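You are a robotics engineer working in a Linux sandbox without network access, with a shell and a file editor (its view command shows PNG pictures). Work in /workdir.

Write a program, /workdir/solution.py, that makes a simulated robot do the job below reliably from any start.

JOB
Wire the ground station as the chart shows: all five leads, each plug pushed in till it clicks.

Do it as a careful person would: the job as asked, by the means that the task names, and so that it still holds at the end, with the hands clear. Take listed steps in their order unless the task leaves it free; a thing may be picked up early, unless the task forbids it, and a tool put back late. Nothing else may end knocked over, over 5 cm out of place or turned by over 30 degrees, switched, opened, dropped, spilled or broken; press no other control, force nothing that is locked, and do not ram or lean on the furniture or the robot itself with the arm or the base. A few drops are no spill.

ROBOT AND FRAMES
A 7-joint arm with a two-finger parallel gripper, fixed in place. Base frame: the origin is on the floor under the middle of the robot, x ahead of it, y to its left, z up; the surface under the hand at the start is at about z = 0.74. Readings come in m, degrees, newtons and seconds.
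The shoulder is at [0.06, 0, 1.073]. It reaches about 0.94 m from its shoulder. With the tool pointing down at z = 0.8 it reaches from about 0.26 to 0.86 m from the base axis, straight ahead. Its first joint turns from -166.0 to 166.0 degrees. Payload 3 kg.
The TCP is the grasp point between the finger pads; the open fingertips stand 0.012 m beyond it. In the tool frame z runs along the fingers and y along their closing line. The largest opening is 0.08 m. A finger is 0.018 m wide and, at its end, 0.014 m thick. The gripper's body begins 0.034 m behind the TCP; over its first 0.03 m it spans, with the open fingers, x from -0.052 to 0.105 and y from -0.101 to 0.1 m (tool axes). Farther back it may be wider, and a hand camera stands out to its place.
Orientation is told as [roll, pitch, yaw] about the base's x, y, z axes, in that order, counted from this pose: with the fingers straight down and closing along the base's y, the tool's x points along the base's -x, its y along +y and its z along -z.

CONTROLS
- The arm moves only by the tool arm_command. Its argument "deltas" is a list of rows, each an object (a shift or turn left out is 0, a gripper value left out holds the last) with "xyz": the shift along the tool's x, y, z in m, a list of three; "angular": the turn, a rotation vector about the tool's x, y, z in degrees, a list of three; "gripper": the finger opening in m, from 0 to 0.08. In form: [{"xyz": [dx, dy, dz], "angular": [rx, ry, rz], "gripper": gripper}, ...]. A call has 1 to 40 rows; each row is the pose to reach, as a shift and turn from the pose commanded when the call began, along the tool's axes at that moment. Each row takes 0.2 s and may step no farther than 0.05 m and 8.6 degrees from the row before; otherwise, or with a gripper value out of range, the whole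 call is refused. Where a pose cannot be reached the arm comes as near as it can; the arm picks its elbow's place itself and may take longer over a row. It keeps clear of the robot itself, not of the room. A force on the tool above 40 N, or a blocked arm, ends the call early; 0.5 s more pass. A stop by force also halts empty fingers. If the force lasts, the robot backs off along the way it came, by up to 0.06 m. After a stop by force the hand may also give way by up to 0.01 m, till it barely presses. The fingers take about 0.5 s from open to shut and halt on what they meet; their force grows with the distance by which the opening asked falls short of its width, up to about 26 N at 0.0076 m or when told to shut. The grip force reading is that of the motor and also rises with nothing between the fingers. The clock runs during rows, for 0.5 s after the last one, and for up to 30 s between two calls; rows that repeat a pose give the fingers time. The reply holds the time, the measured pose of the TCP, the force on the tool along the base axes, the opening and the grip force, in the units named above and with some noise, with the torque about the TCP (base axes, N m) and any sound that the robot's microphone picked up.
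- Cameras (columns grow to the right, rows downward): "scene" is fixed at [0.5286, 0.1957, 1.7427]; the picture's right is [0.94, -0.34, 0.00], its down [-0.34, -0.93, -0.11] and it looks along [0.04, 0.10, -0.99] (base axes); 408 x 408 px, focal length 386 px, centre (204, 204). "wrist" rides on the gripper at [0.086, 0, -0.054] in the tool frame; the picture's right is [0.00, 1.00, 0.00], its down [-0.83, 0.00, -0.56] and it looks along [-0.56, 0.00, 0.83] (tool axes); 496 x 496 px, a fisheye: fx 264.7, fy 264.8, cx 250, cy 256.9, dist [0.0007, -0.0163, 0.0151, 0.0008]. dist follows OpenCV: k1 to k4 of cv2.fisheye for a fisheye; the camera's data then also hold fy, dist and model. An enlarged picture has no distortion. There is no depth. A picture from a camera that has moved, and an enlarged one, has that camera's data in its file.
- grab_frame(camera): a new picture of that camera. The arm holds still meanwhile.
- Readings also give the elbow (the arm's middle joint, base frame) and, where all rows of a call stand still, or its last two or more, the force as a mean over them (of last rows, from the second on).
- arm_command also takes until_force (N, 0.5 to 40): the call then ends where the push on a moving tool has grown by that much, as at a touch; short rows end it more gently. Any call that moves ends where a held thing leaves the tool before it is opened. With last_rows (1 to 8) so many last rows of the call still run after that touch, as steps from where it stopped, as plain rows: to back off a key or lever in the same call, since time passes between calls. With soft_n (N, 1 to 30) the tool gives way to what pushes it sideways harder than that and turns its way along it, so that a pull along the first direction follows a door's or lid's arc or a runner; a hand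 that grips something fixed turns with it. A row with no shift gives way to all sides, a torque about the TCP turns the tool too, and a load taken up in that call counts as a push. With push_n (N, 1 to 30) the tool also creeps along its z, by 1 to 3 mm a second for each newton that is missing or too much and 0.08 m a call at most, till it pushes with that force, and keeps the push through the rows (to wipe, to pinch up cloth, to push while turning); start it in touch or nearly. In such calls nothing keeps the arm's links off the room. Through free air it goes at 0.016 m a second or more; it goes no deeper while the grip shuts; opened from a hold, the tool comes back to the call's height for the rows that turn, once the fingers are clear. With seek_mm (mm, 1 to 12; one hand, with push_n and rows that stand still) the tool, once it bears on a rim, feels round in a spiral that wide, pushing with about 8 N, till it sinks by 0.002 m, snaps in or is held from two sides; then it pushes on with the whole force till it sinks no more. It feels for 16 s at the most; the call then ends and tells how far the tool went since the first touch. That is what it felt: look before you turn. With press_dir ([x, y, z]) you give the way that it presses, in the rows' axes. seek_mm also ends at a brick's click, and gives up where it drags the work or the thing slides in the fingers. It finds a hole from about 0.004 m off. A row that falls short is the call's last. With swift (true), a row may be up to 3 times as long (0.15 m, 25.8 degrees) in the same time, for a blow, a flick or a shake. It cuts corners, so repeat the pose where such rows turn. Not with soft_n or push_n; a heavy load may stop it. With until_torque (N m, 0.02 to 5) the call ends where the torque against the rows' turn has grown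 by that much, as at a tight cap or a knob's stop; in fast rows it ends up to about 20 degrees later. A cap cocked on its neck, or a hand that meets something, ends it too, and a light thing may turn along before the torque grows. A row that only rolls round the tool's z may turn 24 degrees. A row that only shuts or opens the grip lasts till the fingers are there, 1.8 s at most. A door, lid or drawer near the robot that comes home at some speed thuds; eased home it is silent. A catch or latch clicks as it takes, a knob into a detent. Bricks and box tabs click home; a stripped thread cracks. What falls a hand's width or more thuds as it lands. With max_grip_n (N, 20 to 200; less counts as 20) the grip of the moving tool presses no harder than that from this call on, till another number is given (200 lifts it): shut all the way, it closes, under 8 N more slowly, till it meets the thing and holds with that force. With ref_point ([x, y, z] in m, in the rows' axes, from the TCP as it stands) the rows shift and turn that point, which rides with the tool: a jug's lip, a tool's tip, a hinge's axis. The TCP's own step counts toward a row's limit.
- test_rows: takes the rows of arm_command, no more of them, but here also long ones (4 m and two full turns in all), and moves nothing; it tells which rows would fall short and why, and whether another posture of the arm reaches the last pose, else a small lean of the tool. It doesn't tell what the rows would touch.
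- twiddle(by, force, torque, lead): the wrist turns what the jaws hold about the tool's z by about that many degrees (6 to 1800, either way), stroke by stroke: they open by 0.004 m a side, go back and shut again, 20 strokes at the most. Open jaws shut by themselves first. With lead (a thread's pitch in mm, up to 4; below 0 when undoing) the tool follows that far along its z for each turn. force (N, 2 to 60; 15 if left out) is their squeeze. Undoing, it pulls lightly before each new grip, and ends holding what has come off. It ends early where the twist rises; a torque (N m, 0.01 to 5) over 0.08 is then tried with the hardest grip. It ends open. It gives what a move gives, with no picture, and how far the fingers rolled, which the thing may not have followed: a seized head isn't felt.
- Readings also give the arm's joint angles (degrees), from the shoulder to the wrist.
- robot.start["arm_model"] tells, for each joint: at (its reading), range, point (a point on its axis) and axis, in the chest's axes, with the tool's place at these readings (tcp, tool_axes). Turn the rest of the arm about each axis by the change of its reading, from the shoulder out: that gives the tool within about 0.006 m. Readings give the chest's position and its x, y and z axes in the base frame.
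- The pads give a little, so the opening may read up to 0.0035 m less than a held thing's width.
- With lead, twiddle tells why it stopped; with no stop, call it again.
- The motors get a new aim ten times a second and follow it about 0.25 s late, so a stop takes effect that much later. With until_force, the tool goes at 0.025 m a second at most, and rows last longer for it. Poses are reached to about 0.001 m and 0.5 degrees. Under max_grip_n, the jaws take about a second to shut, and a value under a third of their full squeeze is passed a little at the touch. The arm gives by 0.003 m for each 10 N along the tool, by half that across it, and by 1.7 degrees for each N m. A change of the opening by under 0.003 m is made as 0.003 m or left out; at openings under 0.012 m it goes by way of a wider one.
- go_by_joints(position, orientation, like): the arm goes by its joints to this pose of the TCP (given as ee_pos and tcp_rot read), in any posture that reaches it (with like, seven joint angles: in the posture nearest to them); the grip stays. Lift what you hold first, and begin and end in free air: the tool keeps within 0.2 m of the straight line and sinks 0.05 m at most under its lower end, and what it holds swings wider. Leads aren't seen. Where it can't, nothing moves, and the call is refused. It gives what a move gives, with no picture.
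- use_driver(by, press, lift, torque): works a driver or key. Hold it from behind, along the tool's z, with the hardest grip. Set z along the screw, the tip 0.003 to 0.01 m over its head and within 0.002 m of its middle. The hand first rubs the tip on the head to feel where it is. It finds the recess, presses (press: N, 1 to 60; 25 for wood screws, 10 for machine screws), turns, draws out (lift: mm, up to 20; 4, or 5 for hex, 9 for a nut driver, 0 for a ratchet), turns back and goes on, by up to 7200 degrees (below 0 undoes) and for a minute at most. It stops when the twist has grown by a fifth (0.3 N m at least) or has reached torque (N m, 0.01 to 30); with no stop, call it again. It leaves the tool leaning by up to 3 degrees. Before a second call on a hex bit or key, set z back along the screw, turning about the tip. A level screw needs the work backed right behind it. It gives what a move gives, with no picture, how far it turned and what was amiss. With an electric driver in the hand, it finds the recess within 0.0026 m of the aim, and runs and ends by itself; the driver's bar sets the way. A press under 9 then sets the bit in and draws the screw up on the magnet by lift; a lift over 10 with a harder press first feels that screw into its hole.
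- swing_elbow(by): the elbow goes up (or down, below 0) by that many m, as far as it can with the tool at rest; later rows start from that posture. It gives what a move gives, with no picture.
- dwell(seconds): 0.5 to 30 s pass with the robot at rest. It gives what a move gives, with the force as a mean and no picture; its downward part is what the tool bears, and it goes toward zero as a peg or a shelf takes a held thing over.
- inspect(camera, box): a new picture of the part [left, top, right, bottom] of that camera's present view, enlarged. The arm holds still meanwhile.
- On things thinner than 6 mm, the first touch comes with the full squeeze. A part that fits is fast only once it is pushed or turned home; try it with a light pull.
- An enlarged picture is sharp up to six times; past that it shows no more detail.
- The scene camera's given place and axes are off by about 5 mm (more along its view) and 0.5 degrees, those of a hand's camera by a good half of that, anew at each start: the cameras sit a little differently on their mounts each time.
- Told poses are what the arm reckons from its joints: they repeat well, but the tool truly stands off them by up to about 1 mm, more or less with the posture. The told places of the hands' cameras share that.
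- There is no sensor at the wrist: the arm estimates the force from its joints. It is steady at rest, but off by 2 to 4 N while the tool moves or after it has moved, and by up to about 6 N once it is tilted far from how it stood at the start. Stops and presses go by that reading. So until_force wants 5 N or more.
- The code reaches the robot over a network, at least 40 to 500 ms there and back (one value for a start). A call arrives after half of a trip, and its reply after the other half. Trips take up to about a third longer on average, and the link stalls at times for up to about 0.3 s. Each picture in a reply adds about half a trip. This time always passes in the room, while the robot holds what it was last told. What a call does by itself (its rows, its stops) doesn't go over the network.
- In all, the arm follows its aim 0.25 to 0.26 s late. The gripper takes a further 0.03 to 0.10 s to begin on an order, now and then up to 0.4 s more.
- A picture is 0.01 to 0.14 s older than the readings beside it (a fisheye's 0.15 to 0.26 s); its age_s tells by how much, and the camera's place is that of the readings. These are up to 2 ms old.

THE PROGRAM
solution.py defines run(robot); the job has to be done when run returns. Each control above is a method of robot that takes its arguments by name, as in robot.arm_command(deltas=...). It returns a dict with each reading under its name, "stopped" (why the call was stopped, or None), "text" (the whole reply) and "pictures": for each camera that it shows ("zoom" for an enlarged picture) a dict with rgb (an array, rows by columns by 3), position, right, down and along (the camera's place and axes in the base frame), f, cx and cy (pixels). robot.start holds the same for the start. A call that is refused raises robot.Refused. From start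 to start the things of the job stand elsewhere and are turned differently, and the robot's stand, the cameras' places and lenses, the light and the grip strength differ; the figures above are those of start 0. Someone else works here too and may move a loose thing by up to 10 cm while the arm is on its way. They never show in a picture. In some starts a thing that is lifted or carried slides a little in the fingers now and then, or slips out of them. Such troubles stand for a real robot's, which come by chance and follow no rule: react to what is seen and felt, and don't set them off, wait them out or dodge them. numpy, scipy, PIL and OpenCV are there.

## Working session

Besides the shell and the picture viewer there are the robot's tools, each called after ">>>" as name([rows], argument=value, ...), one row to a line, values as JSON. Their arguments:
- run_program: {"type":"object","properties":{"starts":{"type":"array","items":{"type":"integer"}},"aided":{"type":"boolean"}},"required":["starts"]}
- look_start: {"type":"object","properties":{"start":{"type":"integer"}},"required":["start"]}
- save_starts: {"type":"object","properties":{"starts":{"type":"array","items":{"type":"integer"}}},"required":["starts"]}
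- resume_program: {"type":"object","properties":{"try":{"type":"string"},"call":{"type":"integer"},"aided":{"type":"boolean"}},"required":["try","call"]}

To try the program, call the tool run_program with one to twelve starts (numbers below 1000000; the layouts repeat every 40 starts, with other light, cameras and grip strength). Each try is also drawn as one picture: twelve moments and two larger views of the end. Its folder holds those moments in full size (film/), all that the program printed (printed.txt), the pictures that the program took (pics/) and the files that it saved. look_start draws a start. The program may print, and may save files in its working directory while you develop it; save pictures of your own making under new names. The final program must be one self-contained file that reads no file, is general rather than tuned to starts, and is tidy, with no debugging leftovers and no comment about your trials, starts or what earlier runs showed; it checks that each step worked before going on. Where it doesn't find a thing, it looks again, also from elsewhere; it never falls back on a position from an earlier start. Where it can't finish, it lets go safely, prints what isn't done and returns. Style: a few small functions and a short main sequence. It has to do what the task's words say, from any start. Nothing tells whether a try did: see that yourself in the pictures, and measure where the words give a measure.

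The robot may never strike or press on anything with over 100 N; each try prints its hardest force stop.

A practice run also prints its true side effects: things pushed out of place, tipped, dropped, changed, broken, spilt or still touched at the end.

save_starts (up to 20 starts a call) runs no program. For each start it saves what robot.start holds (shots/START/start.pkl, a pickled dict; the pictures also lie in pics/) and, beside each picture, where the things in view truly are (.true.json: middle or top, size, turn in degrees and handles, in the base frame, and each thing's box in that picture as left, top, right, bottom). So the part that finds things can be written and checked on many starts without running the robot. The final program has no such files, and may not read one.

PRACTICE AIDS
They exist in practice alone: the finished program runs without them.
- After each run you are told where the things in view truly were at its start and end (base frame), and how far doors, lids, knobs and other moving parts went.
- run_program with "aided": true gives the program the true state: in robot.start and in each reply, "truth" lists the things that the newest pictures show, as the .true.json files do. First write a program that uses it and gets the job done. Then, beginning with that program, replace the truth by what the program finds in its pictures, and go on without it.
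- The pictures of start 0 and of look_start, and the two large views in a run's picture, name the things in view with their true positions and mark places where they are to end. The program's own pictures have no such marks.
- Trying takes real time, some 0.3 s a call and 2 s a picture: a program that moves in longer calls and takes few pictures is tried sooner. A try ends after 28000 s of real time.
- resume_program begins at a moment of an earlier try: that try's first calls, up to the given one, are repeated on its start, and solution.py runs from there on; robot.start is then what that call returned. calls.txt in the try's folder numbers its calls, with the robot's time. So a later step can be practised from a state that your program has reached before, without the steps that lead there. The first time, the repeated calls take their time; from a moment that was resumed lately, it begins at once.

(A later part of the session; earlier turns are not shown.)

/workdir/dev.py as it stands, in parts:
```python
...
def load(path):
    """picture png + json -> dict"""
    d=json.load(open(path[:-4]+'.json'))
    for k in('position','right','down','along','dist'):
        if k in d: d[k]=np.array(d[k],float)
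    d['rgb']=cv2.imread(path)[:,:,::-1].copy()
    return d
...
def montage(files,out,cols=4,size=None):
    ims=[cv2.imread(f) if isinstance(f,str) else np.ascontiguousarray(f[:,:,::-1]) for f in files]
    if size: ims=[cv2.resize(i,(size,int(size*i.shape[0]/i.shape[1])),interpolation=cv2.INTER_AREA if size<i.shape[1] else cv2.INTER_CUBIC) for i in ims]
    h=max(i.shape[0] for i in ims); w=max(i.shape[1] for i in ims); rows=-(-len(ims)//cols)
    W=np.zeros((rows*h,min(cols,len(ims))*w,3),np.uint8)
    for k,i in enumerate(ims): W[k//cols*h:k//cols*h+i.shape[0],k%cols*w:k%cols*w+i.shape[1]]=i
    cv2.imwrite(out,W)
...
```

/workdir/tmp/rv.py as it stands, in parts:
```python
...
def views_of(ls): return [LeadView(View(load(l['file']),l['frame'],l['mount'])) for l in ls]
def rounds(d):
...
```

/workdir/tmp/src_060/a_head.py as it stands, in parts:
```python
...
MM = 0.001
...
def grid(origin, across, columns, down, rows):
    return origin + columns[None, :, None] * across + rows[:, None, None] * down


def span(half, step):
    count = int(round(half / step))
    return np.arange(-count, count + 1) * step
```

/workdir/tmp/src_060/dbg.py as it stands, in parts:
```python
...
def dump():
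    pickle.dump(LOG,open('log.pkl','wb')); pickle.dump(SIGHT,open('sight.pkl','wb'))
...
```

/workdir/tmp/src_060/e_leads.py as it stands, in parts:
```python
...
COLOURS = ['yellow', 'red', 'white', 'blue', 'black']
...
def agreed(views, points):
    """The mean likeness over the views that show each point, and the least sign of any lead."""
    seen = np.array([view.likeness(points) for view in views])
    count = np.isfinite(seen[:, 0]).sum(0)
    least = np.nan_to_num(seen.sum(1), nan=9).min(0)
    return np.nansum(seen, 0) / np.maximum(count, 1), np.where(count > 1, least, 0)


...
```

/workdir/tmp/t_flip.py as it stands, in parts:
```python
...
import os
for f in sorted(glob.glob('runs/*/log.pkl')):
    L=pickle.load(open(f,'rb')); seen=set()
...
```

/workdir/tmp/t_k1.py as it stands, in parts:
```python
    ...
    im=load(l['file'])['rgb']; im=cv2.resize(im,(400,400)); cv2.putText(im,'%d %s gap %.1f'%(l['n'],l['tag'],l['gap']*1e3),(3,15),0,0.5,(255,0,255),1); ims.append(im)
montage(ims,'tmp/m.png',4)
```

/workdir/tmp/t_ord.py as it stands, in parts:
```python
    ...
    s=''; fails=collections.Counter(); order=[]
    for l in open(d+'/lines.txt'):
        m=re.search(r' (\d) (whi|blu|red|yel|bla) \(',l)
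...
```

View /workdir/tmp/m.png

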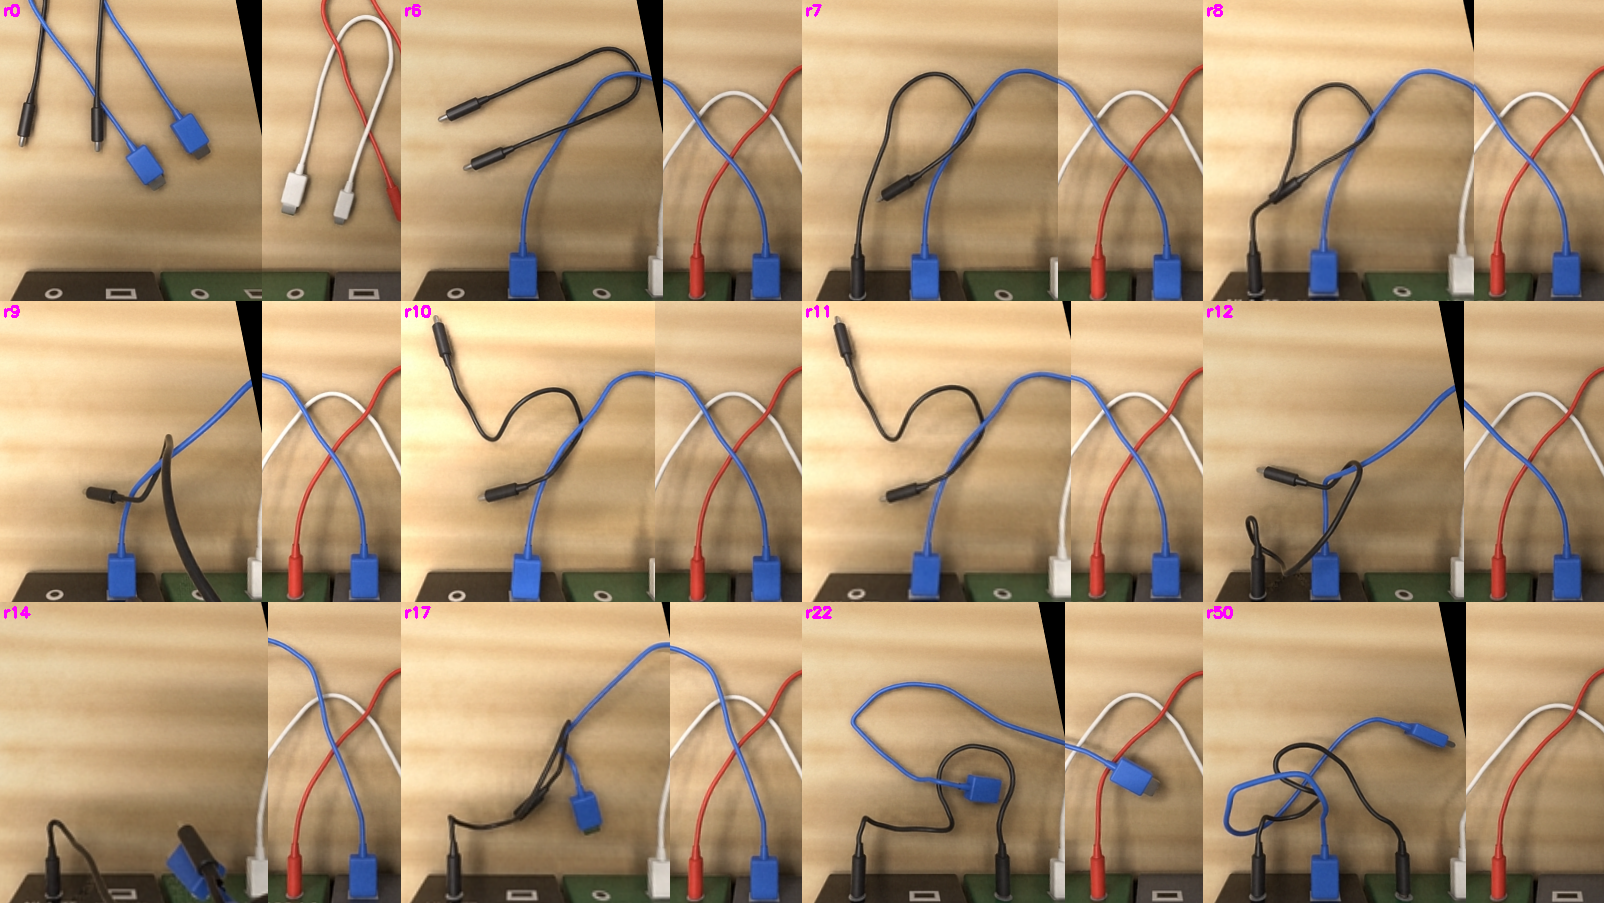

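```bash
cd /workdir && cat > tmp/t_top.py <<'EOF'
from rv import *
import os,re
cv2.setNumThreads(1)
def over(views):
    field = grid(np.array([0.3, -0.17, 0.004]), X, span(0.38, MM), Y, span(0.13, MM))
    mean = agreed(views, field)[0]
    masks=[np.uint8((mean.argmax(0)==i)&(mean[i]>0.45)) for i in range(5)]
    no_wood=mean.sum(0)>0.5; floor=ndimage.maximum_filter(ndimage.minimum_filter(no_wood,33),75); masks[4][floor]=0
    disk=cv2.getStructuringElement(cv2.MORPH_ELLIPSE,(15,15))
    closed=[cv2.morphologyEx(m,cv2.MORPH_CLOSE,disk) for m in masks]
    return np.array([[int((masks[a]&closed[b]).sum())*(a!=b) for b in range(5)] for a in range(5)])
out=[]
for d in sorted(glob.glob('runs/*')):
    if not os.path.exists(d+'/lines.txt') or not os.path.exists(d+'/log.pkl'): continue
    lines=open(d+'/lines.txt').read().splitlines()
    if not lines or not re.match(r'r0 n(3\d|4\d) ',lines[0]): continue
    try: O=over(views_of(rounds(d)[0]['scan']))
    except Exception as e: continue
    out.append((d,O,lines))
pickle.dump(out,open('tmp/top.pkl','wb')); print(len(out))
EOF
time ./py tmp/t_top.py; cat > tmp/t_top2.py <<'EOF'
import pickle,re,numpy as np,collections
C=['yel','red','whi','blu','bla']; T=collections.defaultdict(list)
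for d,O,lines in pickle.load(open('tmp/top.pkl','rb')):
    first={}; n=collections.Counter()
    for k,l in enumerate(lines):
        m=re.search(r' \d (yel|red|whi|blu|bla) \(',l)
        if m:
            n[m[1]]+=1
            if l.endswith('OK'): first.setdefault(m[1],k)
    for a in range(5):
        for b in range(5):
            if O[a,b]>=8 and O[a,b]>2*O[b,a]:
                top=first.get(C[a],99)<first.get(C[b],99)
                T[C[a],C[b],top].append((int(d.split('start')[1])%40,n[C[a]]+n[C[b]]-4,d[5:8]))
for k in sorted(T): print(k[0],'over',k[1],'top first' if k[2] else 'LOW first',len(T[k]),'mean %.1f'%np.mean([min(x[1],12) for x in T[k]]),' '.join('L%d:%d'%x[:2] for x in sorted(T[k])))
EOF
python3 tmp/t_top2.py
```

```text
128
bla over blu top first 1 mean 0.0 L13:0
bla over red top first 1 mean 2.0 L33:2
bla over whi LOW first 8 mean 1.0 L0:1 L1:0 L5:1 L8:3 L9:1 L14:0 L23:1 L25:1
bla over whi top first 15 mean 1.1 L8:4 L22:2 L23:2 L25:1 L25:2 L26:1 L26:1 L26:2 L27:0 L32:0 L32:1 L32:1 L33:-2 L33:0 L38:2
blu over bla LOW first 31 mean 2.5 L0:1 L2:1 L5:0 L5:1 L5:2 L5:6 L9:2 L16:0 L19:0 L19:0 L19:8 L20:0 L20:0 L21:0 L24:2 L25:1 L26:1 L26:3 L26:3 L27:6 L27:8 L27:8 L27:8 L27:13 L31:0 L31:0 L31:0 L33:2 L35:0 L37:0 L38:2
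blu over bla top first 68 mean 1.4 L1:1 L2:0 L2:2 L3:1 L3:1 L3:4 L5:3 L6:0 L6:0 L7:1 L7:1 L9:0 L9:3 L10:0 L10:0 L10:0 L10:3 L11:0 L11:1 L12:1 L12:1 L14:0 L14:0 L16:2 L17:0 L17:0 L17:1 L18:1 L18:1 L18:1 L18:1 L19:1 L19:1 L20:1 L21:1 L21:1 L21:1 L22:0 L22:0 L22:0 L22:1 L23:1 L23:1 L23:1 L23:2 L24:0 L24:0 L24:0 L24:1 L24:2 L25:1 L25:1 L28:2 L28:16 L30:1 L30:47 L31:1 L31:1 L33:1 L34:0 L34:0 L34:0 L34:1 L36:2 L36:3 L39:1 L39:3 L39:9
blu over whi LOW first 59 mean 1.3 L0:0 L1:0 L1:1 L2:0 L2:2 L3:0 L3:0 L3:1 L4:0 L4:0 L5:0 L6:0 L6:0 L7:0 L7:1 L7:1 L9:0 L9:0 L9:1 L10:0 L10:0 L11:0 L12:0 L12:0 L14:0 L14:0 L15:0 L15:1 L16:0 L18:0 L19:0 L21:0 L22:0 L22:0 L23:0 L23:0 L24:0 L24:0 L24:1 L24:3 L24:18 L25:0 L26:2 L26:3 L27:5 L27:5 L27:8 L27:10 L29:0 L29:0 L30:42 L32:1 L34:1 L35:0 L36:0 L38:2 L39:0 L39:0 L39:5
blu over whi top first 35 mean 1.9 L0:3 L1:0 L4:0 L5:2 L5:2 L8:0 L8:2 L8:3 L11:1 L13:0 L13:0 L13:2 L13:2 L13:3 L17:1 L18:0 L19:5 L19:42 L21:0 L21:1 L21:3 L22:0 L22:2 L23:1 L25:1 L26:0 L28:1 L28:2 L30:4 L31:1 L32:3 L32:8 L33:-1 L33:2 L37:0
red over bla LOW first 1 mean 0.0 L37:0
red over whi LOW first 1 mean 0.0 L34:0
red over whi top first 3 mean 1.0 L34:0 L34:1 L34:2
red over yel LOW first 11 mean 0.2 L4:0 L4:0 L4:0 L5:-3 L5:0 L5:2 L5:3 L27:0 L27:0 L27:0 L39:0
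red over yel top first 4 mean 2.2 L5:1 L27:1 L27:2 L31:5
whi over bla LOW first 12 mean 3.6 L5:5 L5:5 L18:1 L19:5 L19:5 L19:36 L21:1 L21:2 L29:2 L29:2 L31:1 L31:2
whi over bla top first 29 mean 2.2 L0:1 L2:1 L3:4 L4:1 L6:0 L6:0 L7:1 L7:2 L10:0 L10:0 L10:2 L17:1 L19:1 L19:1 L20:0 L20:0 L24:1 L24:1 L24:1 L24:3 L24:16 L28:2 L28:3 L28:9 L28:14 L34:1 L34:1 L34:2 L35:0
whi over blu LOW first 5 mean 1.6 L18:0 L31:0 L31:0 L31:2 L31:6
whi over blu top first 4 mean 0.0 L20:0 L20:0 L20:0 L31:0
whi over red LOW first 6 mean 1.2 L28:0 L28:0 L28:0 L28:1 L31:2 L31:4
whi over red top first 1 mean 12.0 L31:17
whi over yel LOW first 2 mean -0.5 L33:-3 L33:2
yel over red LOW first 3 mean 1.7 L29:1 L29:3 L36:1
yel over red top first 2 mean 2.0 L21:3 L36:1
yel over whi LOW first 6 mean 6.0 L31:1 L31:3 L31:4 L31:8 L31:9 L31:11
real	0m44.827s
user	0m40.067s
sys	0m4.088s
```

```bash
cd /workdir && python3 - <<'EOF'
s=open('tmp/t_top.py').read()
s=s.replace("masks=[np.uint8((mean.argmax(0)==i)&(mean[i]>0.45)) for i in range(5)]","masks=[cv2.morphologyEx(np.uint8((mean.argmax(0)==i)&(mean[i]>0.5)),cv2.MORPH_OPEN,np.ones((2,2),np.uint8)) for i in range(5)]\n    masks=[m*ndimage.binary_propagation(ndimage.binary_erosion(m,np.ones((3,3))),mask=m>0) for m in masks]")
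s=s.replace("    return np.array([[int(","    global IM; IM=np.uint8(sum(m[...,None]*np.array(c) for m,c in zip(masks,[(255,255,0),(255,0,0),(255,255,255),(0,80,255),(0,200,0)])).clip(0,255))[:,60:700][:,::-1].copy()\n    return np.array([[int(")
s=s.replace("    out.append((d,O,lines))","    out.append((d,O,lines))\n    if d[5:8] in('060','064'): cv2.putText(IM,d[-3:]+' '+' '.join('%s>%s%d'%(COLOURS[a][:3],COLOURS[b][:3],O[a,b]) for a in range(5) for b in range(5) if O[a,b]>3),(3,250),0,0.6,(255,0,255),2); ims.append(cv2.resize(IM,(400,163),interpolation=cv2.INTER_AREA))")
s=s.replace("out=[]\n","out=[]; ims=[]\n")+"montage(ims,'tmp/m.png',4)\n"
open('tmp/t_top.py','w').write(s)
EOF
./py tmp/t_top.py; python3 tmp/t_top2.py
```

```text
128
bla over blu LOW first 13 mean 1.8 L0:1 L1:0 L1:0 L1:1 L4:1 L4:1 L4:1 L8:1 L8:2 L24:2 L39:1 L39:3 L39:9
bla over blu top first 16 mean 1.6 L0:1 L0:1 L8:3 L13:0 L13:0 L13:0 L13:1 L13:2 L13:2 L29:2 L29:2 L32:1 L32:2 L32:2 L32:7 L37:0
bla over whi LOW first 6 mean 1.2 L0:1 L14:0 L14:0 L25:1 L36:2 L36:3
bla over whi top first 9 mean 1.6 L0:4 L25:1 L25:2 L26:1 L26:1 L26:2 L30:5 L33:-2 L33:0
blu over bla LOW first 2 mean 4.5 L26:3 L27:6
blu over bla top first 21 mean 0.6 L2:0 L3:1 L9:0 L10:0 L10:0 L10:0 L10:3 L14:0 L14:0 L17:0 L17:0 L17:1 L18:1 L18:1 L18:1 L18:1 L22:0 L22:0 L22:0 L22:1 L28:2
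blu over whi LOW first 4 mean 2.5 L26:2 L26:3 L39:0 L39:5
blu over whi top first 1 mean 0.0 L26:0
red over whi top first 2 mean 0.5 L34:0 L34:1
red over yel LOW first 11 mean 0.3 L4:0 L4:0 L4:0 L5:-3 L5:0 L5:2 L5:3 L27:0 L27:0 L27:0 L39:1
red over yel top first 3 mean 1.3 L5:1 L27:1 L27:2
whi over bla LOW first 2 mean 3.5 L5:2 L5:5
whi over bla top first 5 mean 4.0 L3:1 L3:2 L28:3 L28:14 L34:2
whi over red LOW first 4 mean -0.8 L28:0 L28:0 L28:1 L33:-4
yel over red LOW first 2 mean 2.0 L29:1 L29:3
yel over red top first 2 mean 0.5 L13:0 L36:1
yel over whi LOW first 5 mean 5.4 L31:1 L31:3 L31:4 L31:8 L31:11
```

View /workdir/tmp/m.png

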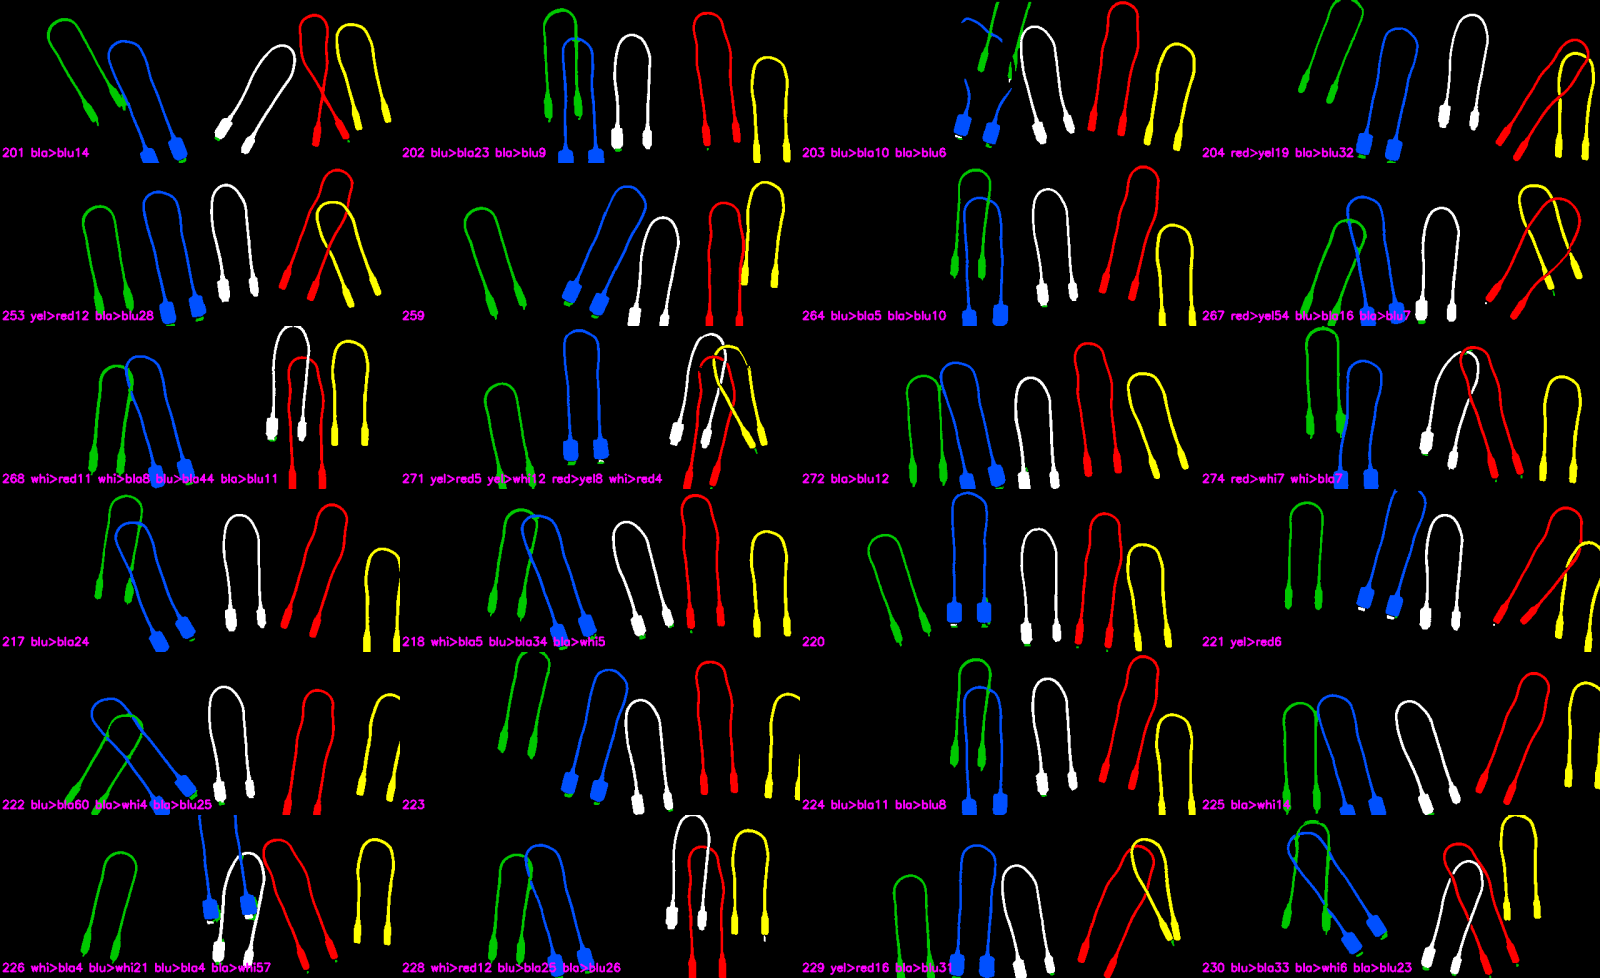

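```bash
cd /workdir && cat final.sh && ./final.sh; cmp solution.py tmp/final_061.py && echo same; wc -l solution.py; ls src
```

```text
#!/bin/bash
cd /workdir/src; cat a_head.py b_arm.py c_station.py d_survey.py e_leads.py f_plan.py g_act.py | grep -v '^ *report(' > ../solution.py; cd ..; python3 -c "import solution"; wc -l solution.py; awk 'length>120' solution.py; python3 -m pyflakes solution.py 2>/dev/null
1252 solution.py
same
1252 solution.py
a_head.py
aided1.py
b_arm.py
c_station.py
collect.py
d_survey.py
dbg.py
dbg2.py
e_leads.py
f_plan.py
g_act.py
p1.py
probe.py
quiet.py
res.py
res194.py
res231.py
resany.py
t3.py
t4.py
test2.py
verbose.py
xflat.py
xroll.py
xs.py
```

>>> run_program(starts=[232,233,234,235,236,237,238,239,240,241,242,243])

```text
start 232: the program ran to its end; ended at 680 s after 469 calls; force stops 1, the hardest at 40 N; side effects: none; picture: runs/065_start232/film.png
truly, at the start (base frame, m): yellow lead middle [0.344, 0.359, 0.742]; yellow lead plug middle [0.366, 0.456, 0.745], turned -27.0 degrees; yellow lead plug middle [0.409, 0.434, 0.745], turned -27.0 degrees; red lead middle [0.39, 0.278, 0.742]; red lead plug middle [0.443, 0.383, 0.745], turned -39.0 degrees; red lead plug middle [0.481, 0.353, 0.745], turned -39.0 degrees; white lead middle [0.487, 0.238, 0.742]; white lead plug middle [0.531, 0.33, 0.744], turned -39.0 degrees; white lead plug middle [0.568, 0.299, 0.744], turned -39.0 degrees; blue lead middle [0.554, 0.151, 0.742]; blue lead plug middle [0.593, 0.26, 0.745], turned -31.0 degrees; blue lead plug middle [0.636, 0.237, 0.745], turned -33.0 degrees; black lead middle [0.605, 0.107, 0.742]; black lead plug middle [0.65, 0.195, 0.745], turned -42.0 degrees; black lead plug middle [0.685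, 0.162, 0.745], turned -41.0 degrees
truly, at the end (base frame, m): yellow lead middle [0.383, 0.41, 0.759]; yellow lead plug middle [0.415, 0.511, 0.776], turned -45.0 degrees; yellow lead plug middle [0.485, 0.44, 0.776], turned -45.0 degrees; red lead middle [0.442, 0.333, 0.758]; red lead plug middle [0.445, 0.476, 0.775], turned -45.0 degrees; red lead plug middle [0.586, 0.335, 0.776], turned -45.0 degrees; white lead middle [0.506, 0.288, 0.759]; white lead plug middle [0.517, 0.406, 0.776], turned -45.0 degrees; white lead plug middle [0.619, 0.303, 0.777], turned -45.0 degrees; blue lead middle [0.549, 0.228, 0.758]; blue lead plug middle [0.548, 0.373, 0.776], turned -45.0 degrees; blue lead plug middle [0.694, 0.227, 0.776], turned -45.0 degrees; black lead middle [0.627, 0.166, 0.759]; black lead plug middle [0.651, 0.27, 0.775], turned -46.0 degrees; black lead plug middle [0.731, 0.19, 0.776], turned -45.0 degrees; wiring chart middle [0.774, 0.571, 0.888], turned -47.0 degrees
10 of 10 plugs have clicked home.

start 233: the program ran to its end; ended at 796 s after 528 calls; force stops 0; side effects: none; picture: runs/065_start233/film.png
truly, at the start (base frame, m): yellow lead middle [0.351, 0.412, 0.744]; yellow lead plug middle [0.395, 0.491, 0.747], turned 160.0 degrees; yellow lead plug middle [0.422, 0.48, 0.745], turned 126.0 degrees; red lead middle [0.465, 0.372, 0.742]; red lead plug middle [0.522, 0.474, 0.745], turned -45.0 degrees; red lead plug middle [0.562, 0.442, 0.745], turned -43.0 degrees; white lead middle [0.395, 0.351, 0.746]; white lead plug middle [0.495, 0.363, 0.748], turned -94.0 degrees; white lead plug middle [0.492, 0.339, 0.746], turned -84.0 degrees; blue lead middle [0.581, 0.237, 0.742]; blue lead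 plug middle [0.649, 0.332, 0.745], turned -47.0 degrees; blue lead plug middle [0.682, 0.297, 0.745], turned -47.0 degrees; black lead middle [0.626, 0.123, 0.742]; black lead plug middle [0.656, 0.216, 0.745], turned -31.0 degrees; black lead plug middle [0.697, 0.191, 0.745], turned -31.0 degrees
truly, at the end (base frame, m): yellow lead middle [0.457, 0.478, 0.764]; yellow lead plug middle [0.556, 0.511, 0.776], turned 135.0 degrees; yellow lead plug middle [0.485, 0.581, 0.776], turned 135.0 degrees; red lead middle [0.513, 0.403, 0.759]; red lead plug middle [0.516, 0.547, 0.776], turned -45.0 degrees; red lead plug middle [0.656, 0.406, 0.776], turned -45.0 degrees; white lead middle [0.572, 0.361, 0.763]; white lead plug middle [0.587, 0.477, 0.776], turned -45.0 degrees; white lead plug middle [0.689, 0.374, 0.776], turned -45.0 degrees; blue lead middle [0.621, 0.298, 0.757]; blue lead plug middle [0.619, 0.443, 0.776], turned -45.0 degrees; blue lead plug middle [0.765, 0.298, 0.776], turned -45.0 degrees; black lead middle [0.697, 0.236, 0.763]; black lead plug middle [0.721, 0.341, 0.776], turned -45.0 degrees; black lead plug middle [0.801, 0.261, 0.776], turned -45.0 degrees; lithium cell middle [1.025, 0.014, 0.779], turned 135.0 degrees
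10 of 10 plugs have clicked home.

start 234: the program ran to its end; ended at 773 s after 550 calls; force stops 0; side effects: none; picture: runs/065_start234/film.png
truly, at the start (base frame, m): yellow lead middle [0.266, 0.518, 0.742]; yellow lead plug middle [0.323, 0.6, 0.745], turned -49.0 degrees; yellow lead plug middle [0.355, 0.564, 0.745], turned -49.0 degrees; red lead middle [0.333, 0.414, 0.744]; red lead plug middle [0.373, 0.526, 0.745], turned -27.0 degrees; red lead plug middle [0.405, 0.502, 0.745], turned -30.0 degrees; white lead middle [0.361, 0.372, 0.742]; white lead plug middle [0.44, 0.447, 0.744], turned -55.0 degrees; white lead plug middle [0.45, 0.397, 0.744], turned -53.0 degrees; blue lead middle [0.488, 0.285, 0.742]; blue lead plug middle [0.557, 0.377, 0.745], turned -42.0 degrees; blue lead plug middle [0.592, 0.344, 0.745], turned -42.0 degrees; black lead middle [0.481, 0.192, 0.742]; black lead plug middle [0.528, 0.278, 0.745], turned -42.0 degrees; black lead plug middle [0.563, 0.245, 0.745], turned -42.0 degrees
truly, at the end (base frame, m): yellow lead middle [0.312, 0.552, 0.759]; yellow lead plug middle [0.344, 0.652, 0.776], turned -45.0 degrees; yellow lead plug middle [0.415, 0.582, 0.776], turned -45.0 degrees; red lead middle [0.377, 0.479, 0.767]; red lead plug middle [0.374, 0.617, 0.776], turned 141.0 degrees; red lead plug middle [0.515, 0.477, 0.775], turned 135.0 degrees; white lead middle [0.432, 0.432, 0.759]; white lead plug middle [0.446, 0.548, 0.776], turned -45.0 degrees; white lead plug middle [0.548, 0.445, 0.776], turned -45.0 degrees; blue lead middle [0.475, 0.373, 0.759]; blue lead plug middle [0.477, 0.514, 0.776], turned -44.0 degrees; blue lead plug middle [0.623, 0.368, 0.776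], turned -46.0 degrees; black lead middle [0.556, 0.307, 0.758]; black lead plug middle [0.58, 0.412, 0.776], turned -45.0 degrees; black lead plug middle [0.66, 0.332, 0.775], turned -45.0 degrees; lithium cell middle [0.884, 0.085, 0.779], turned 135.0 degrees
10 of 10 plugs have clicked home.

start 235: the program ran to its end; ended at 712 s after 441 calls; force stops 0; side effects: none; picture: runs/065_start235/film.png
truly, at the start (base frame, m): yellow lead middle [0.319, 0.563, 0.742]; yellow lead plug middle [0.372, 0.647, 0.745], turned -46.0 degrees; yellow lead plug middle [0.405, 0.612, 0.745], turned -46.0 degrees; red lead middle [0.367, 0.47, 0.742]; red lead plug middle [0.431, 0.568, 0.745], turned -45.0 degrees; red lead plug middle [0.465, 0.534, 0.745], turned -45.0 degrees; white lead middle [0.404, 0.412, 0.742]; white lead plug middle [0.466, 0.493, 0.744], turned -51.0 degrees; white lead plug middle [0.496, 0.455, 0.744], turned -51.0 degrees; blue lead middle [0.418, 0.343, 0.742]; blue lead plug middle [0.515, 0.408, 0.745], turned -68.0 degrees; blue lead plug middle [0.533, 0.364, 0.745], turned -68.0 degrees; black lead middle [0.516, 0.224, 0.742]; black lead plug middle [0.557, 0.313, 0.745], turned -39.0 degrees; black lead plug middle [0.595, 0.283, 0.745], turned -39.0 degrees
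truly, at the end (base frame, m): yellow lead middle [0.347, 0.587, 0.759]; yellow lead plug middle [0.379, 0.688, 0.776], turned -45.0 degrees; yellow lead plug middle [0.45, 0.617, 0.776], turned -45.0 degrees; red lead middle [0.405, 0.514, 0.758]; red lead plug middle [0.409, 0.653, 0.776], turned -45.0 degrees; red lead plug middle [0.55, 0.512, 0.776], turned -45.0 degrees; white lead middle [0.466, 0.468, 0.759]; white lead plug middle [0.481, 0.583, 0.776], turned -45.0 degrees; white lead plug middle [0.583, 0.48, 0.776], turned -45.0 degrees; blue lead middle [0.514, 0.405, 0.759]; blue lead plug middle [0.513, 0.549, 0.776], turned -45.0 degrees; blue lead plug middle [0.658, 0.404, 0.776], turned -46.0 degrees; black lead middle [0.592, 0.342, 0.759]; black lead plug middle [0.615, 0.447, 0.776], turned -45.0 degrees; black lead plug middle [0.695, 0.367, 0.776], turned -45.0 degrees; lithium cell middle [0.919, 0.12, 0.779], turned 135.0 degrees
10 of 10 plugs have clicked home.

start 236: the program ran to its end; ended at 952 s after 637 calls; force stops 0; side effects: none; picture: runs/065_start236/film.png
truly, at the start (base frame, m): yellow lead middle [0.215, 0.511, 0.744]; yellow lead plug middle [0.242, 0.607, 0.745], turned -28.0 degrees; yellow lead plug middle [0.274, 0.587, 0.746], turned -25.0 degrees; red lead middle [0.261, 0.519, 0.742]; red lead plug middle [0.358, 0.588, 0.745], turned -67.0 degrees; red lead plug middle [0.376, 0.543, 0.745], turned -65.0 degrees; white lead middle [0.396, 0.396, 0.742]; white lead plug middle [0.415, 0.493, 0.744], turned -28.0 degrees; white lead plug middle [0.462, 0.477, 0.744], turned -25.0 degrees; blue lead middle [0.444, 0.298, 0.742]; blue lead plug middle [0.501, 0.4, 0.745], turned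 -41.0 degrees; blue lead plug middle [0.537, 0.369, 0.745], turned -41.0 degrees; black lead middle [0.346, 0.319, 0.744]; black lead plug middle [0.407, 0.394, 0.746], turned -51.0 degrees; black lead plug middle [0.437, 0.357, 0.745], turned -55.0 degrees
truly, at the end (base frame, m): yellow lead middle [0.278, 0.587, 0.761]; yellow lead plug middle [0.379, 0.617, 0.776], turned 135.0 degrees; yellow lead plug middle [0.309, 0.688, 0.776], turned 135.0 degrees; red lead middle [0.336, 0.513, 0.758]; red lead plug middle [0.339, 0.653, 0.776], turned -45.0 degrees; red lead plug middle [0.48, 0.512, 0.775], turned -44.0 degrees; white lead middle [0.401, 0.464, 0.758]; white lead plug middle [0.411, 0.583, 0.776], turned -45.0 degrees; white lead plug middle [0.513, 0.48, 0.776], turned -45.0 degrees; blue lead middle [0.443, 0.405, 0.757]; blue lead plug middle [0.442, 0.549, 0.776], turned -45.0 degrees; blue lead plug middle [0.588, 0.404, 0.776], turned -45.0 degrees; black lead middle [0.52, 0.342, 0.761]; black lead plug middle [0.544, 0.447, 0.775], turned -45.0 degrees; black lead plug middle [0.624, 0.367, 0.776], turned -45.0 degrees; lithium cell middle [0.849, 0.12, 0.779], turned 135.0 degrees
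10 of 10 plugs have clicked home.

start 237: the program ran to its end; ended at 698 s after 479 calls; force stops 0; side effects: none; picture: runs/065_start237/film.png
truly, at the start (base frame, m): yellow lead middle [0.272, 0.527, 0.742]; yellow lead plug middle [0.346, 0.594, 0.745], turned -62.0 degrees; yellow lead plug middle [0.368, 0.551, 0.745], turned -62.0 degrees; red lead middle [0.4, 0.386, 0.744]; red lead plug middle [0.43, 0.506, 0.745], turned -21.0 degrees; red lead plug middle [0.469, 0.474, 0.745], turned -21.0 degrees; white lead middle [0.419, 0.382, 0.744]; white lead plug middle [0.503, 0.439, 0.745], turned -70.0 degrees; white lead plug middle [0.519, 0.393, 0.744], turned -68.0 degrees; blue lead middle [0.503, 0.341, 0.745]; blue lead plug middle [0.581, 0.425, 0.745], turned -54.0 degrees; blue lead plug middle [0.609, 0.386, 0.745], turned -54.0 degrees; black lead middle [0.508, 0.258, 0.742]; black lead plug middle [0.565, 0.337, 0.745], turned -50.0 degrees; black lead plug middle [0.596, 0.301, 0.745], turned -50.0 degrees
truly, at the end (base frame, m): yellow lead middle [0.383, 0.552, 0.76]; yellow lead plug middle [0.415, 0.652, 0.776], turned -45.0 degrees; yellow lead plug middle [0.485, 0.582, 0.776], turned -45.0 degrees; red lead middle [0.441, 0.475, 0.758]; red lead plug middle [0.445, 0.617, 0.776], turned -45.0 degrees; red lead plug middle [0.586, 0.477, 0.776], turned -45.0 degrees; white lead middle [0.503, 0.431, 0.759]; white lead plug middle [0.517, 0.548, 0.776], turned -45.0 degrees; white lead plug middle [0.619, 0.445, 0.776], turned -45.0 degrees; blue lead middle [0.54, 0.403, 0.761]; blue lead plug middle [0.548, 0.514, 0.776], turned -45.0 degrees; blue lead plug middle [0.694, 0.368, 0.776],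 turned -45.0 degrees; black lead middle [0.629, 0.305, 0.758]; black lead plug middle [0.651, 0.411, 0.775], turned -46.0 degrees; black lead plug middle [0.731, 0.332, 0.776], turned -45.0 degrees; wiring chart middle [0.73, 0.691, 0.888], turned -46.0 degrees
10 of 10 plugs have clicked home.

start 238: the program ran to its end; ended at 637 s after 465 calls; force stops 0; side effects: none; picture: runs/065_start238/film.png
truly, at the start (base frame, m): yellow lead middle [0.198, 0.521, 0.742]; yellow lead plug middle [0.267, 0.592, 0.745], turned -58.0 degrees; yellow lead plug middle [0.293, 0.551, 0.745], turned -58.0 degrees; red lead middle [0.267, 0.394, 0.742]; red lead plug middle [0.32, 0.499, 0.745], turned -38.0 degrees; red lead plug middle [0.357, 0.469, 0.745], turned -38.0 degrees; white lead middle [0.332, 0.35, 0.742]; white lead plug middle [0.385, 0.437, 0.744], turned -45.0 degrees; white lead plug middle [0.419, 0.403, 0.744], turned -45.0 degrees; blue lead middle [0.471, 0.25, 0.742]; blue lead plug middle [0.537, 0.347, 0.745], turned -46.0 degrees; blue lead plug middle [0.571, 0.312, 0.745], turned -46.0 degrees; black lead middle [0.512, 0.182, 0.742]; black lead plug middle [0.572, 0.26, 0.745], turned -51.0 degrees; black lead plug middle [0.602, 0.223, 0.745], turned -51.0 degrees
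truly, at the end (base frame, m): yellow lead middle [0.279, 0.513, 0.763]; yellow lead plug middle [0.309, 0.617, 0.776], turned -45.0 degrees; yellow lead plug middle [0.379, 0.546, 0.776], turned -45.0 degrees; red lead middle [0.337, 0.438, 0.758]; red lead plug middle [0.339, 0.582, 0.776], turned -45.0 degrees; red lead plug middle [0.48, 0.441, 0.776], turned -45.0 degrees; white lead middle [0.398, 0.395, 0.759]; white lead plug middle [0.411, 0.512, 0.776], turned -44.0 degrees; white lead plug middle [0.513, 0.409, 0.776], turned -45.0 degrees; blue lead middle [0.442, 0.335, 0.758]; blue lead plug middle [0.442, 0.479, 0.776], turned -45.0 degrees; blue lead plug middle [0.588, 0.333, 0.775], turned -45.0 degrees; black lead middle [0.521, 0.272, 0.759]; black lead plug middle [0.545, 0.376, 0.776], turned -45.0 degrees; black lead plug middle [0.625, 0.296, 0.776], turned -45.0 degrees; wiring chart middle [0.692, 0.606, 0.888], turned -58.0 degrees
10 of 10 plugs have clicked home.

start 239: the program ran to its end; ended at 920 s after 548 calls; force stops 0; side effects: none; picture: runs/065_start239/film.png
truly, at the start (base frame, m): yellow lead middle [0.372, 0.417, 0.747]; yellow lead plug middle [0.339, 0.521, 0.745], turned -8.0 degrees; yellow lead plug middle [0.474, 0.483, 0.747], turned -48.0 degrees; red lead middle [0.336, 0.433, 0.744]; red lead plug middle [0.448, 0.456, 0.745], turned -90.0 degrees; red lead plug middle [0.454, 0.423, 0.745], turned -83.0 degrees; white lead middle [0.487, 0.278, 0.742]; white lead plug middle [0.501, 0.378, 0.744], turned -19.0 degrees; white lead plug middle [0.545, 0.363, 0.744], turned -26.0 degrees; blue lead middle [0.531, 0.221, 0.743]; blue lead plug middle [0.614, 0.308, 0.745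], turned -57.0 degrees; blue lead plug middle [0.635, 0.264, 0.745], turned -50.0 degrees; black lead middle [0.47, 0.175, 0.745]; black lead plug middle [0.495, 0.267, 0.746], turned -31.0 degrees; black lead plug middle [0.541, 0.246, 0.745], turned -33.0 degrees
truly, at the end (base frame, m): yellow lead middle [0.381, 0.483, 0.761]; yellow lead plug middle [0.415, 0.582, 0.776], turned -45.0 degrees; yellow lead plug middle [0.485, 0.511, 0.776], turned -44.0 degrees; red lead middle [0.442, 0.403, 0.759]; red lead plug middle [0.445, 0.547, 0.776], turned -45.0 degrees; red lead plug middle [0.586, 0.406, 0.775], turned -45.0 degrees; white lead middle [0.503, 0.361, 0.759]; white lead plug middle [0.517, 0.477, 0.776], turned -45.0 degrees; white lead plug middle [0.619, 0.374, 0.776], turned -45.0 degrees; blue lead middle [0.55, 0.298, 0.757]; blue lead plug middle [0.548, 0.443, 0.776], turned -45.0 degrees; blue lead plug middle [0.694, 0.298, 0.776], turned -45.0 degrees; black lead middle [0.627, 0.235, 0.762]; black lead plug middle [0.651, 0.341, 0.776], turned -45.0 degrees; black lead plug middle [0.731, 0.261, 0.775], turned -45.0 degrees; wiring chart middle [0.787, 0.614, 0.888], turned -40.0 degrees
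10 of 10 plugs have clicked home.

start 240: the program ran to its end; ended at 690 s after 440 calls; force stops 0; side effects: none; picture: runs/065_start240/film.png
truly, at the start (base frame, m): yellow lead middle [0.363, 0.388, 0.742]; yellow lead plug middle [0.383, 0.485, 0.745], turned -25.0 degrees; yellow lead plug middle [0.426, 0.465, 0.745], turned -25.0 degrees; red lead middle [0.412, 0.339, 0.742]; red lead plug middle [0.488, 0.431, 0.745], turned -51.0 degrees; red lead plug middle [0.514, 0.392, 0.745], turned -52.0 degrees; white lead middle [0.477, 0.303, 0.742]; white lead plug middle [0.551, 0.374, 0.744], turned -59.0 degrees; white lead plug middle [0.573, 0.331, 0.744], turned -61.0 degrees; blue lead middle [0.577, 0.18, 0.742]; blue lead plug middle [0.63, 0.285, 0.745], turned -38.0 degrees; blue lead plug middle [0.667, 0.255, 0.745], turned -38.0 degrees; black lead middle [0.644, 0.098, 0.742]; black lead plug middle [0.64, 0.195, 0.745], turned -11.0 degrees; black lead plug middle [0.687, 0.186, 0.745], turned -11.0 degrees
truly, at the end (base frame, m): yellow lead middle [0.419, 0.445, 0.759]; yellow lead plug middle [0.45, 0.546, 0.776], turned -45.0 degrees; yellow lead plug middle [0.521, 0.475, 0.776], turned -45.0 degrees; red lead middle [0.478, 0.368, 0.758]; red lead plug middle [0.48, 0.511, 0.776], turned -45.0 degrees; red lead plug middle [0.621, 0.371, 0.776], turned -45.0 degrees; white lead middle [0.537, 0.326, 0.761]; white lead plug middle [0.552, 0.441, 0.776], turned -43.0 degrees; white lead plug middle [0.654, 0.339, 0.776], turned -45.0 degrees; blue lead middle [0.584, 0.263, 0.759]; blue lead plug middle [0.583, 0.408, 0.776], turned -45.0 degrees; blue lead plug middle [0.729, 0.262, 0.776],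 turned -45.0 degrees; black lead middle [0.663, 0.201, 0.759]; black lead plug middle [0.686, 0.306, 0.776], turned -45.0 degrees; black lead plug middle [0.766, 0.226, 0.776], turned -45.0 degrees; lithium cell middle [0.99, -0.021, 0.779], turned 135.0 degrees
10 of 10 plugs have clicked home.

start 241: the program ran to its end; ended at 706 s after 428 calls; force stops 0; side effects: none; picture: runs/065_start241/film.png
truly, at the start (base frame, m): yellow lead middle [0.204, 0.518, 0.742]; yellow lead plug middle [0.234, 0.613, 0.745], turned -31.0 degrees; yellow lead plug middle [0.275, 0.588, 0.745], turned -31.0 degrees; red lead middle [0.255, 0.478, 0.744]; red lead plug middle [0.3, 0.579, 0.746], turned 164.0 degrees; red lead plug middle [0.337, 0.558, 0.745], turned 127.0 degrees; white lead middle [0.332, 0.441, 0.742]; white lead plug middle [0.423, 0.489, 0.744], turned -74.0 degrees; white lead plug middle [0.433, 0.443, 0.744], turned -77.0 degrees; blue lead middle [0.484, 0.3, 0.742]; blue lead plug middle [0.508, 0.414, 0.745], turned -24.0 degrees; blue lead plug middle [0.552, 0.395, 0.745], turned -24.0 degrees; black lead middle [0.518, 0.191, 0.742]; black lead plug middle [0.519, 0.289, 0.745], turned -15.0 degrees; black lead plug middle [0.566, 0.277, 0.745], turned -15.0 degrees
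truly, at the end (base frame, m): yellow lead middle [0.277, 0.587, 0.759]; yellow lead plug middle [0.309, 0.688, 0.776], turned -45.0 degrees; yellow lead plug middle [0.379, 0.617, 0.776], turned -45.0 degrees; red lead middle [0.336, 0.509, 0.761]; red lead plug middle [0.479, 0.512, 0.775], turned 135.0 degrees; red lead plug middle [0.339, 0.653, 0.775], turned 135.0 degrees; white lead middle [0.396, 0.467, 0.758]; white lead plug middle [0.411, 0.583, 0.776], turned -45.0 degrees; white lead plug middle [0.512, 0.48, 0.775], turned -45.0 degrees; blue lead middle [0.442, 0.405, 0.759]; blue lead plug middle [0.442, 0.549, 0.776], turned -45.0 degrees; blue lead plug middle [0.587, 0.404, 0.777], turned -46.0 degrees; black lead middle [0.521, 0.342, 0.758]; black lead plug middle [0.545, 0.447, 0.775], turned -46.0 degrees; black lead plug middle [0.624, 0.367, 0.775], turned -45.0 degrees; lithium cell middle [0.849, 0.12, 0.779], turned 135.0 degrees
10 of 10 plugs have clicked home.

start 242: the program ran to its end; ended at 744 s after 498 calls; force stops 0; side effects: none; picture: runs/065_start242/film.png
truly, at the start (base frame, m): yellow lead middle [0.406, 0.464, 0.742]; yellow lead plug middle [0.455, 0.551, 0.745], turned -43.0 degrees; yellow lead plug middle [0.49, 0.518, 0.745], turned -43.0 degrees; red lead middle [0.434, 0.365, 0.742]; red lead plug middle [0.487, 0.47, 0.745], turned -39.0 degrees; red lead plug middle [0.525, 0.44, 0.745], turned -39.0 degrees; white lead middle [0.541, 0.288, 0.742]; white lead plug middle [0.593, 0.375, 0.744], turned -44.0 degrees; white lead plug middle [0.627, 0.341, 0.744], turned -44.0 degrees; blue lead middle [0.615, 0.241, 0.745]; blue lead plug middle [0.676, 0.341, 0.745], turned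 -43.0 degrees; blue lead plug middle [0.711, 0.308, 0.745], turned -43.0 degrees; black lead middle [0.59, 0.174, 0.744]; black lead plug middle [0.636, 0.26, 0.745], turned -41.0 degrees; black lead plug middle [0.672, 0.228, 0.745], turned -42.0 degrees
truly, at the end (base frame, m): yellow lead middle [0.454, 0.481, 0.759]; yellow lead plug middle [0.485, 0.582, 0.776], turned -45.0 degrees; yellow lead plug middle [0.556, 0.511, 0.776], turned -45.0 degrees; red lead middle [0.513, 0.403, 0.758]; red lead plug middle [0.515, 0.547, 0.775], turned -46.0 degrees; red lead plug middle [0.656, 0.406, 0.775], turned -45.0 degrees; white lead middle [0.57, 0.365, 0.758]; white lead plug middle [0.587, 0.477, 0.776], turned -45.0 degrees; white lead plug middle [0.689, 0.374, 0.775], turned -46.0 degrees; blue lead middle [0.621, 0.298, 0.761]; blue lead plug middle [0.619, 0.443, 0.776], turned -45.0 degrees; blue lead plug middle [0.764, 0.298, 0.776], turned -45.0 degrees; black lead middle [0.697, 0.236, 0.763]; black lead plug middle [0.721, 0.341, 0.776], turned -46.0 degrees; black lead plug middle [0.801, 0.261, 0.776], turned -45.0 degrees; lithium cell middle [1.025, 0.014, 0.779], turned 135.0 degrees
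10 of 10 plugs have clicked home.

start 243: the program ran to its end; ended at 931 s after 502 calls; force stops 0; side effects: none; picture: runs/065_start243/film.png
truly, at the start (base frame, m): yellow lead middle [0.209, 0.56, 0.742]; yellow lead plug middle [0.275, 0.634, 0.745], turned -56.0 degrees; yellow lead plug middle [0.302, 0.594, 0.745], turned -56.0 degrees; red lead middle [0.24, 0.465, 0.742]; red lead plug middle [0.319, 0.552, 0.745], turned -54.0 degrees; red lead plug middle [0.347, 0.513, 0.745], turned -54.0 degrees; white lead middle [0.345, 0.393, 0.742]; white lead plug middle [0.375, 0.488, 0.744], turned -27.0 degrees; white lead plug middle [0.417, 0.466, 0.744], turned -27.0 degrees; blue lead middle [0.405, 0.325, 0.754]; blue lead plug middle [0.475, 0.412, 0.745], turned -61.0 degrees; blue lead plug middle [0.498, 0.37, 0.745], turned -61.0 degrees; black lead middle [0.311, 0.293, 0.743]; black lead plug middle [0.379, 0.363, 0.745], turned -57.0 degrees; black lead plug middle [0.405, 0.322, 0.746], turned -60.0 degrees
truly, at the end (base frame, m): yellow lead middle [0.277, 0.587, 0.759]; yellow lead plug middle [0.309, 0.688, 0.776], turned -45.0 degrees; yellow lead plug middle [0.379, 0.617, 0.776], turned -45.0 degrees; red lead middle [0.338, 0.507, 0.764]; red lead plug middle [0.339, 0.653, 0.776], turned -45.0 degrees; red lead plug middle [0.479, 0.512, 0.776], turned -45.0 degrees; white lead middle [0.395, 0.469, 0.759]; white lead plug middle [0.411, 0.583, 0.776], turned -45.0 degrees; white lead plug middle [0.513, 0.48, 0.776], turned -45.0 degrees; blue lead middle [0.446, 0.406, 0.764]; blue lead plug middle [0.442, 0.549, 0.776], turned -45.0 degrees; blue lead plug middle [0.587, 0.404, 0.776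], turned -45.0 degrees; black lead middle [0.521, 0.342, 0.758]; black lead plug middle [0.545, 0.447, 0.775], turned -45.0 degrees; black lead plug middle [0.624, 0.367, 0.775], turned -45.0 degrees; lithium cell middle [0.849, 0.12, 0.779], turned 135.0 degrees
10 of 10 plugs have clicked home.
```

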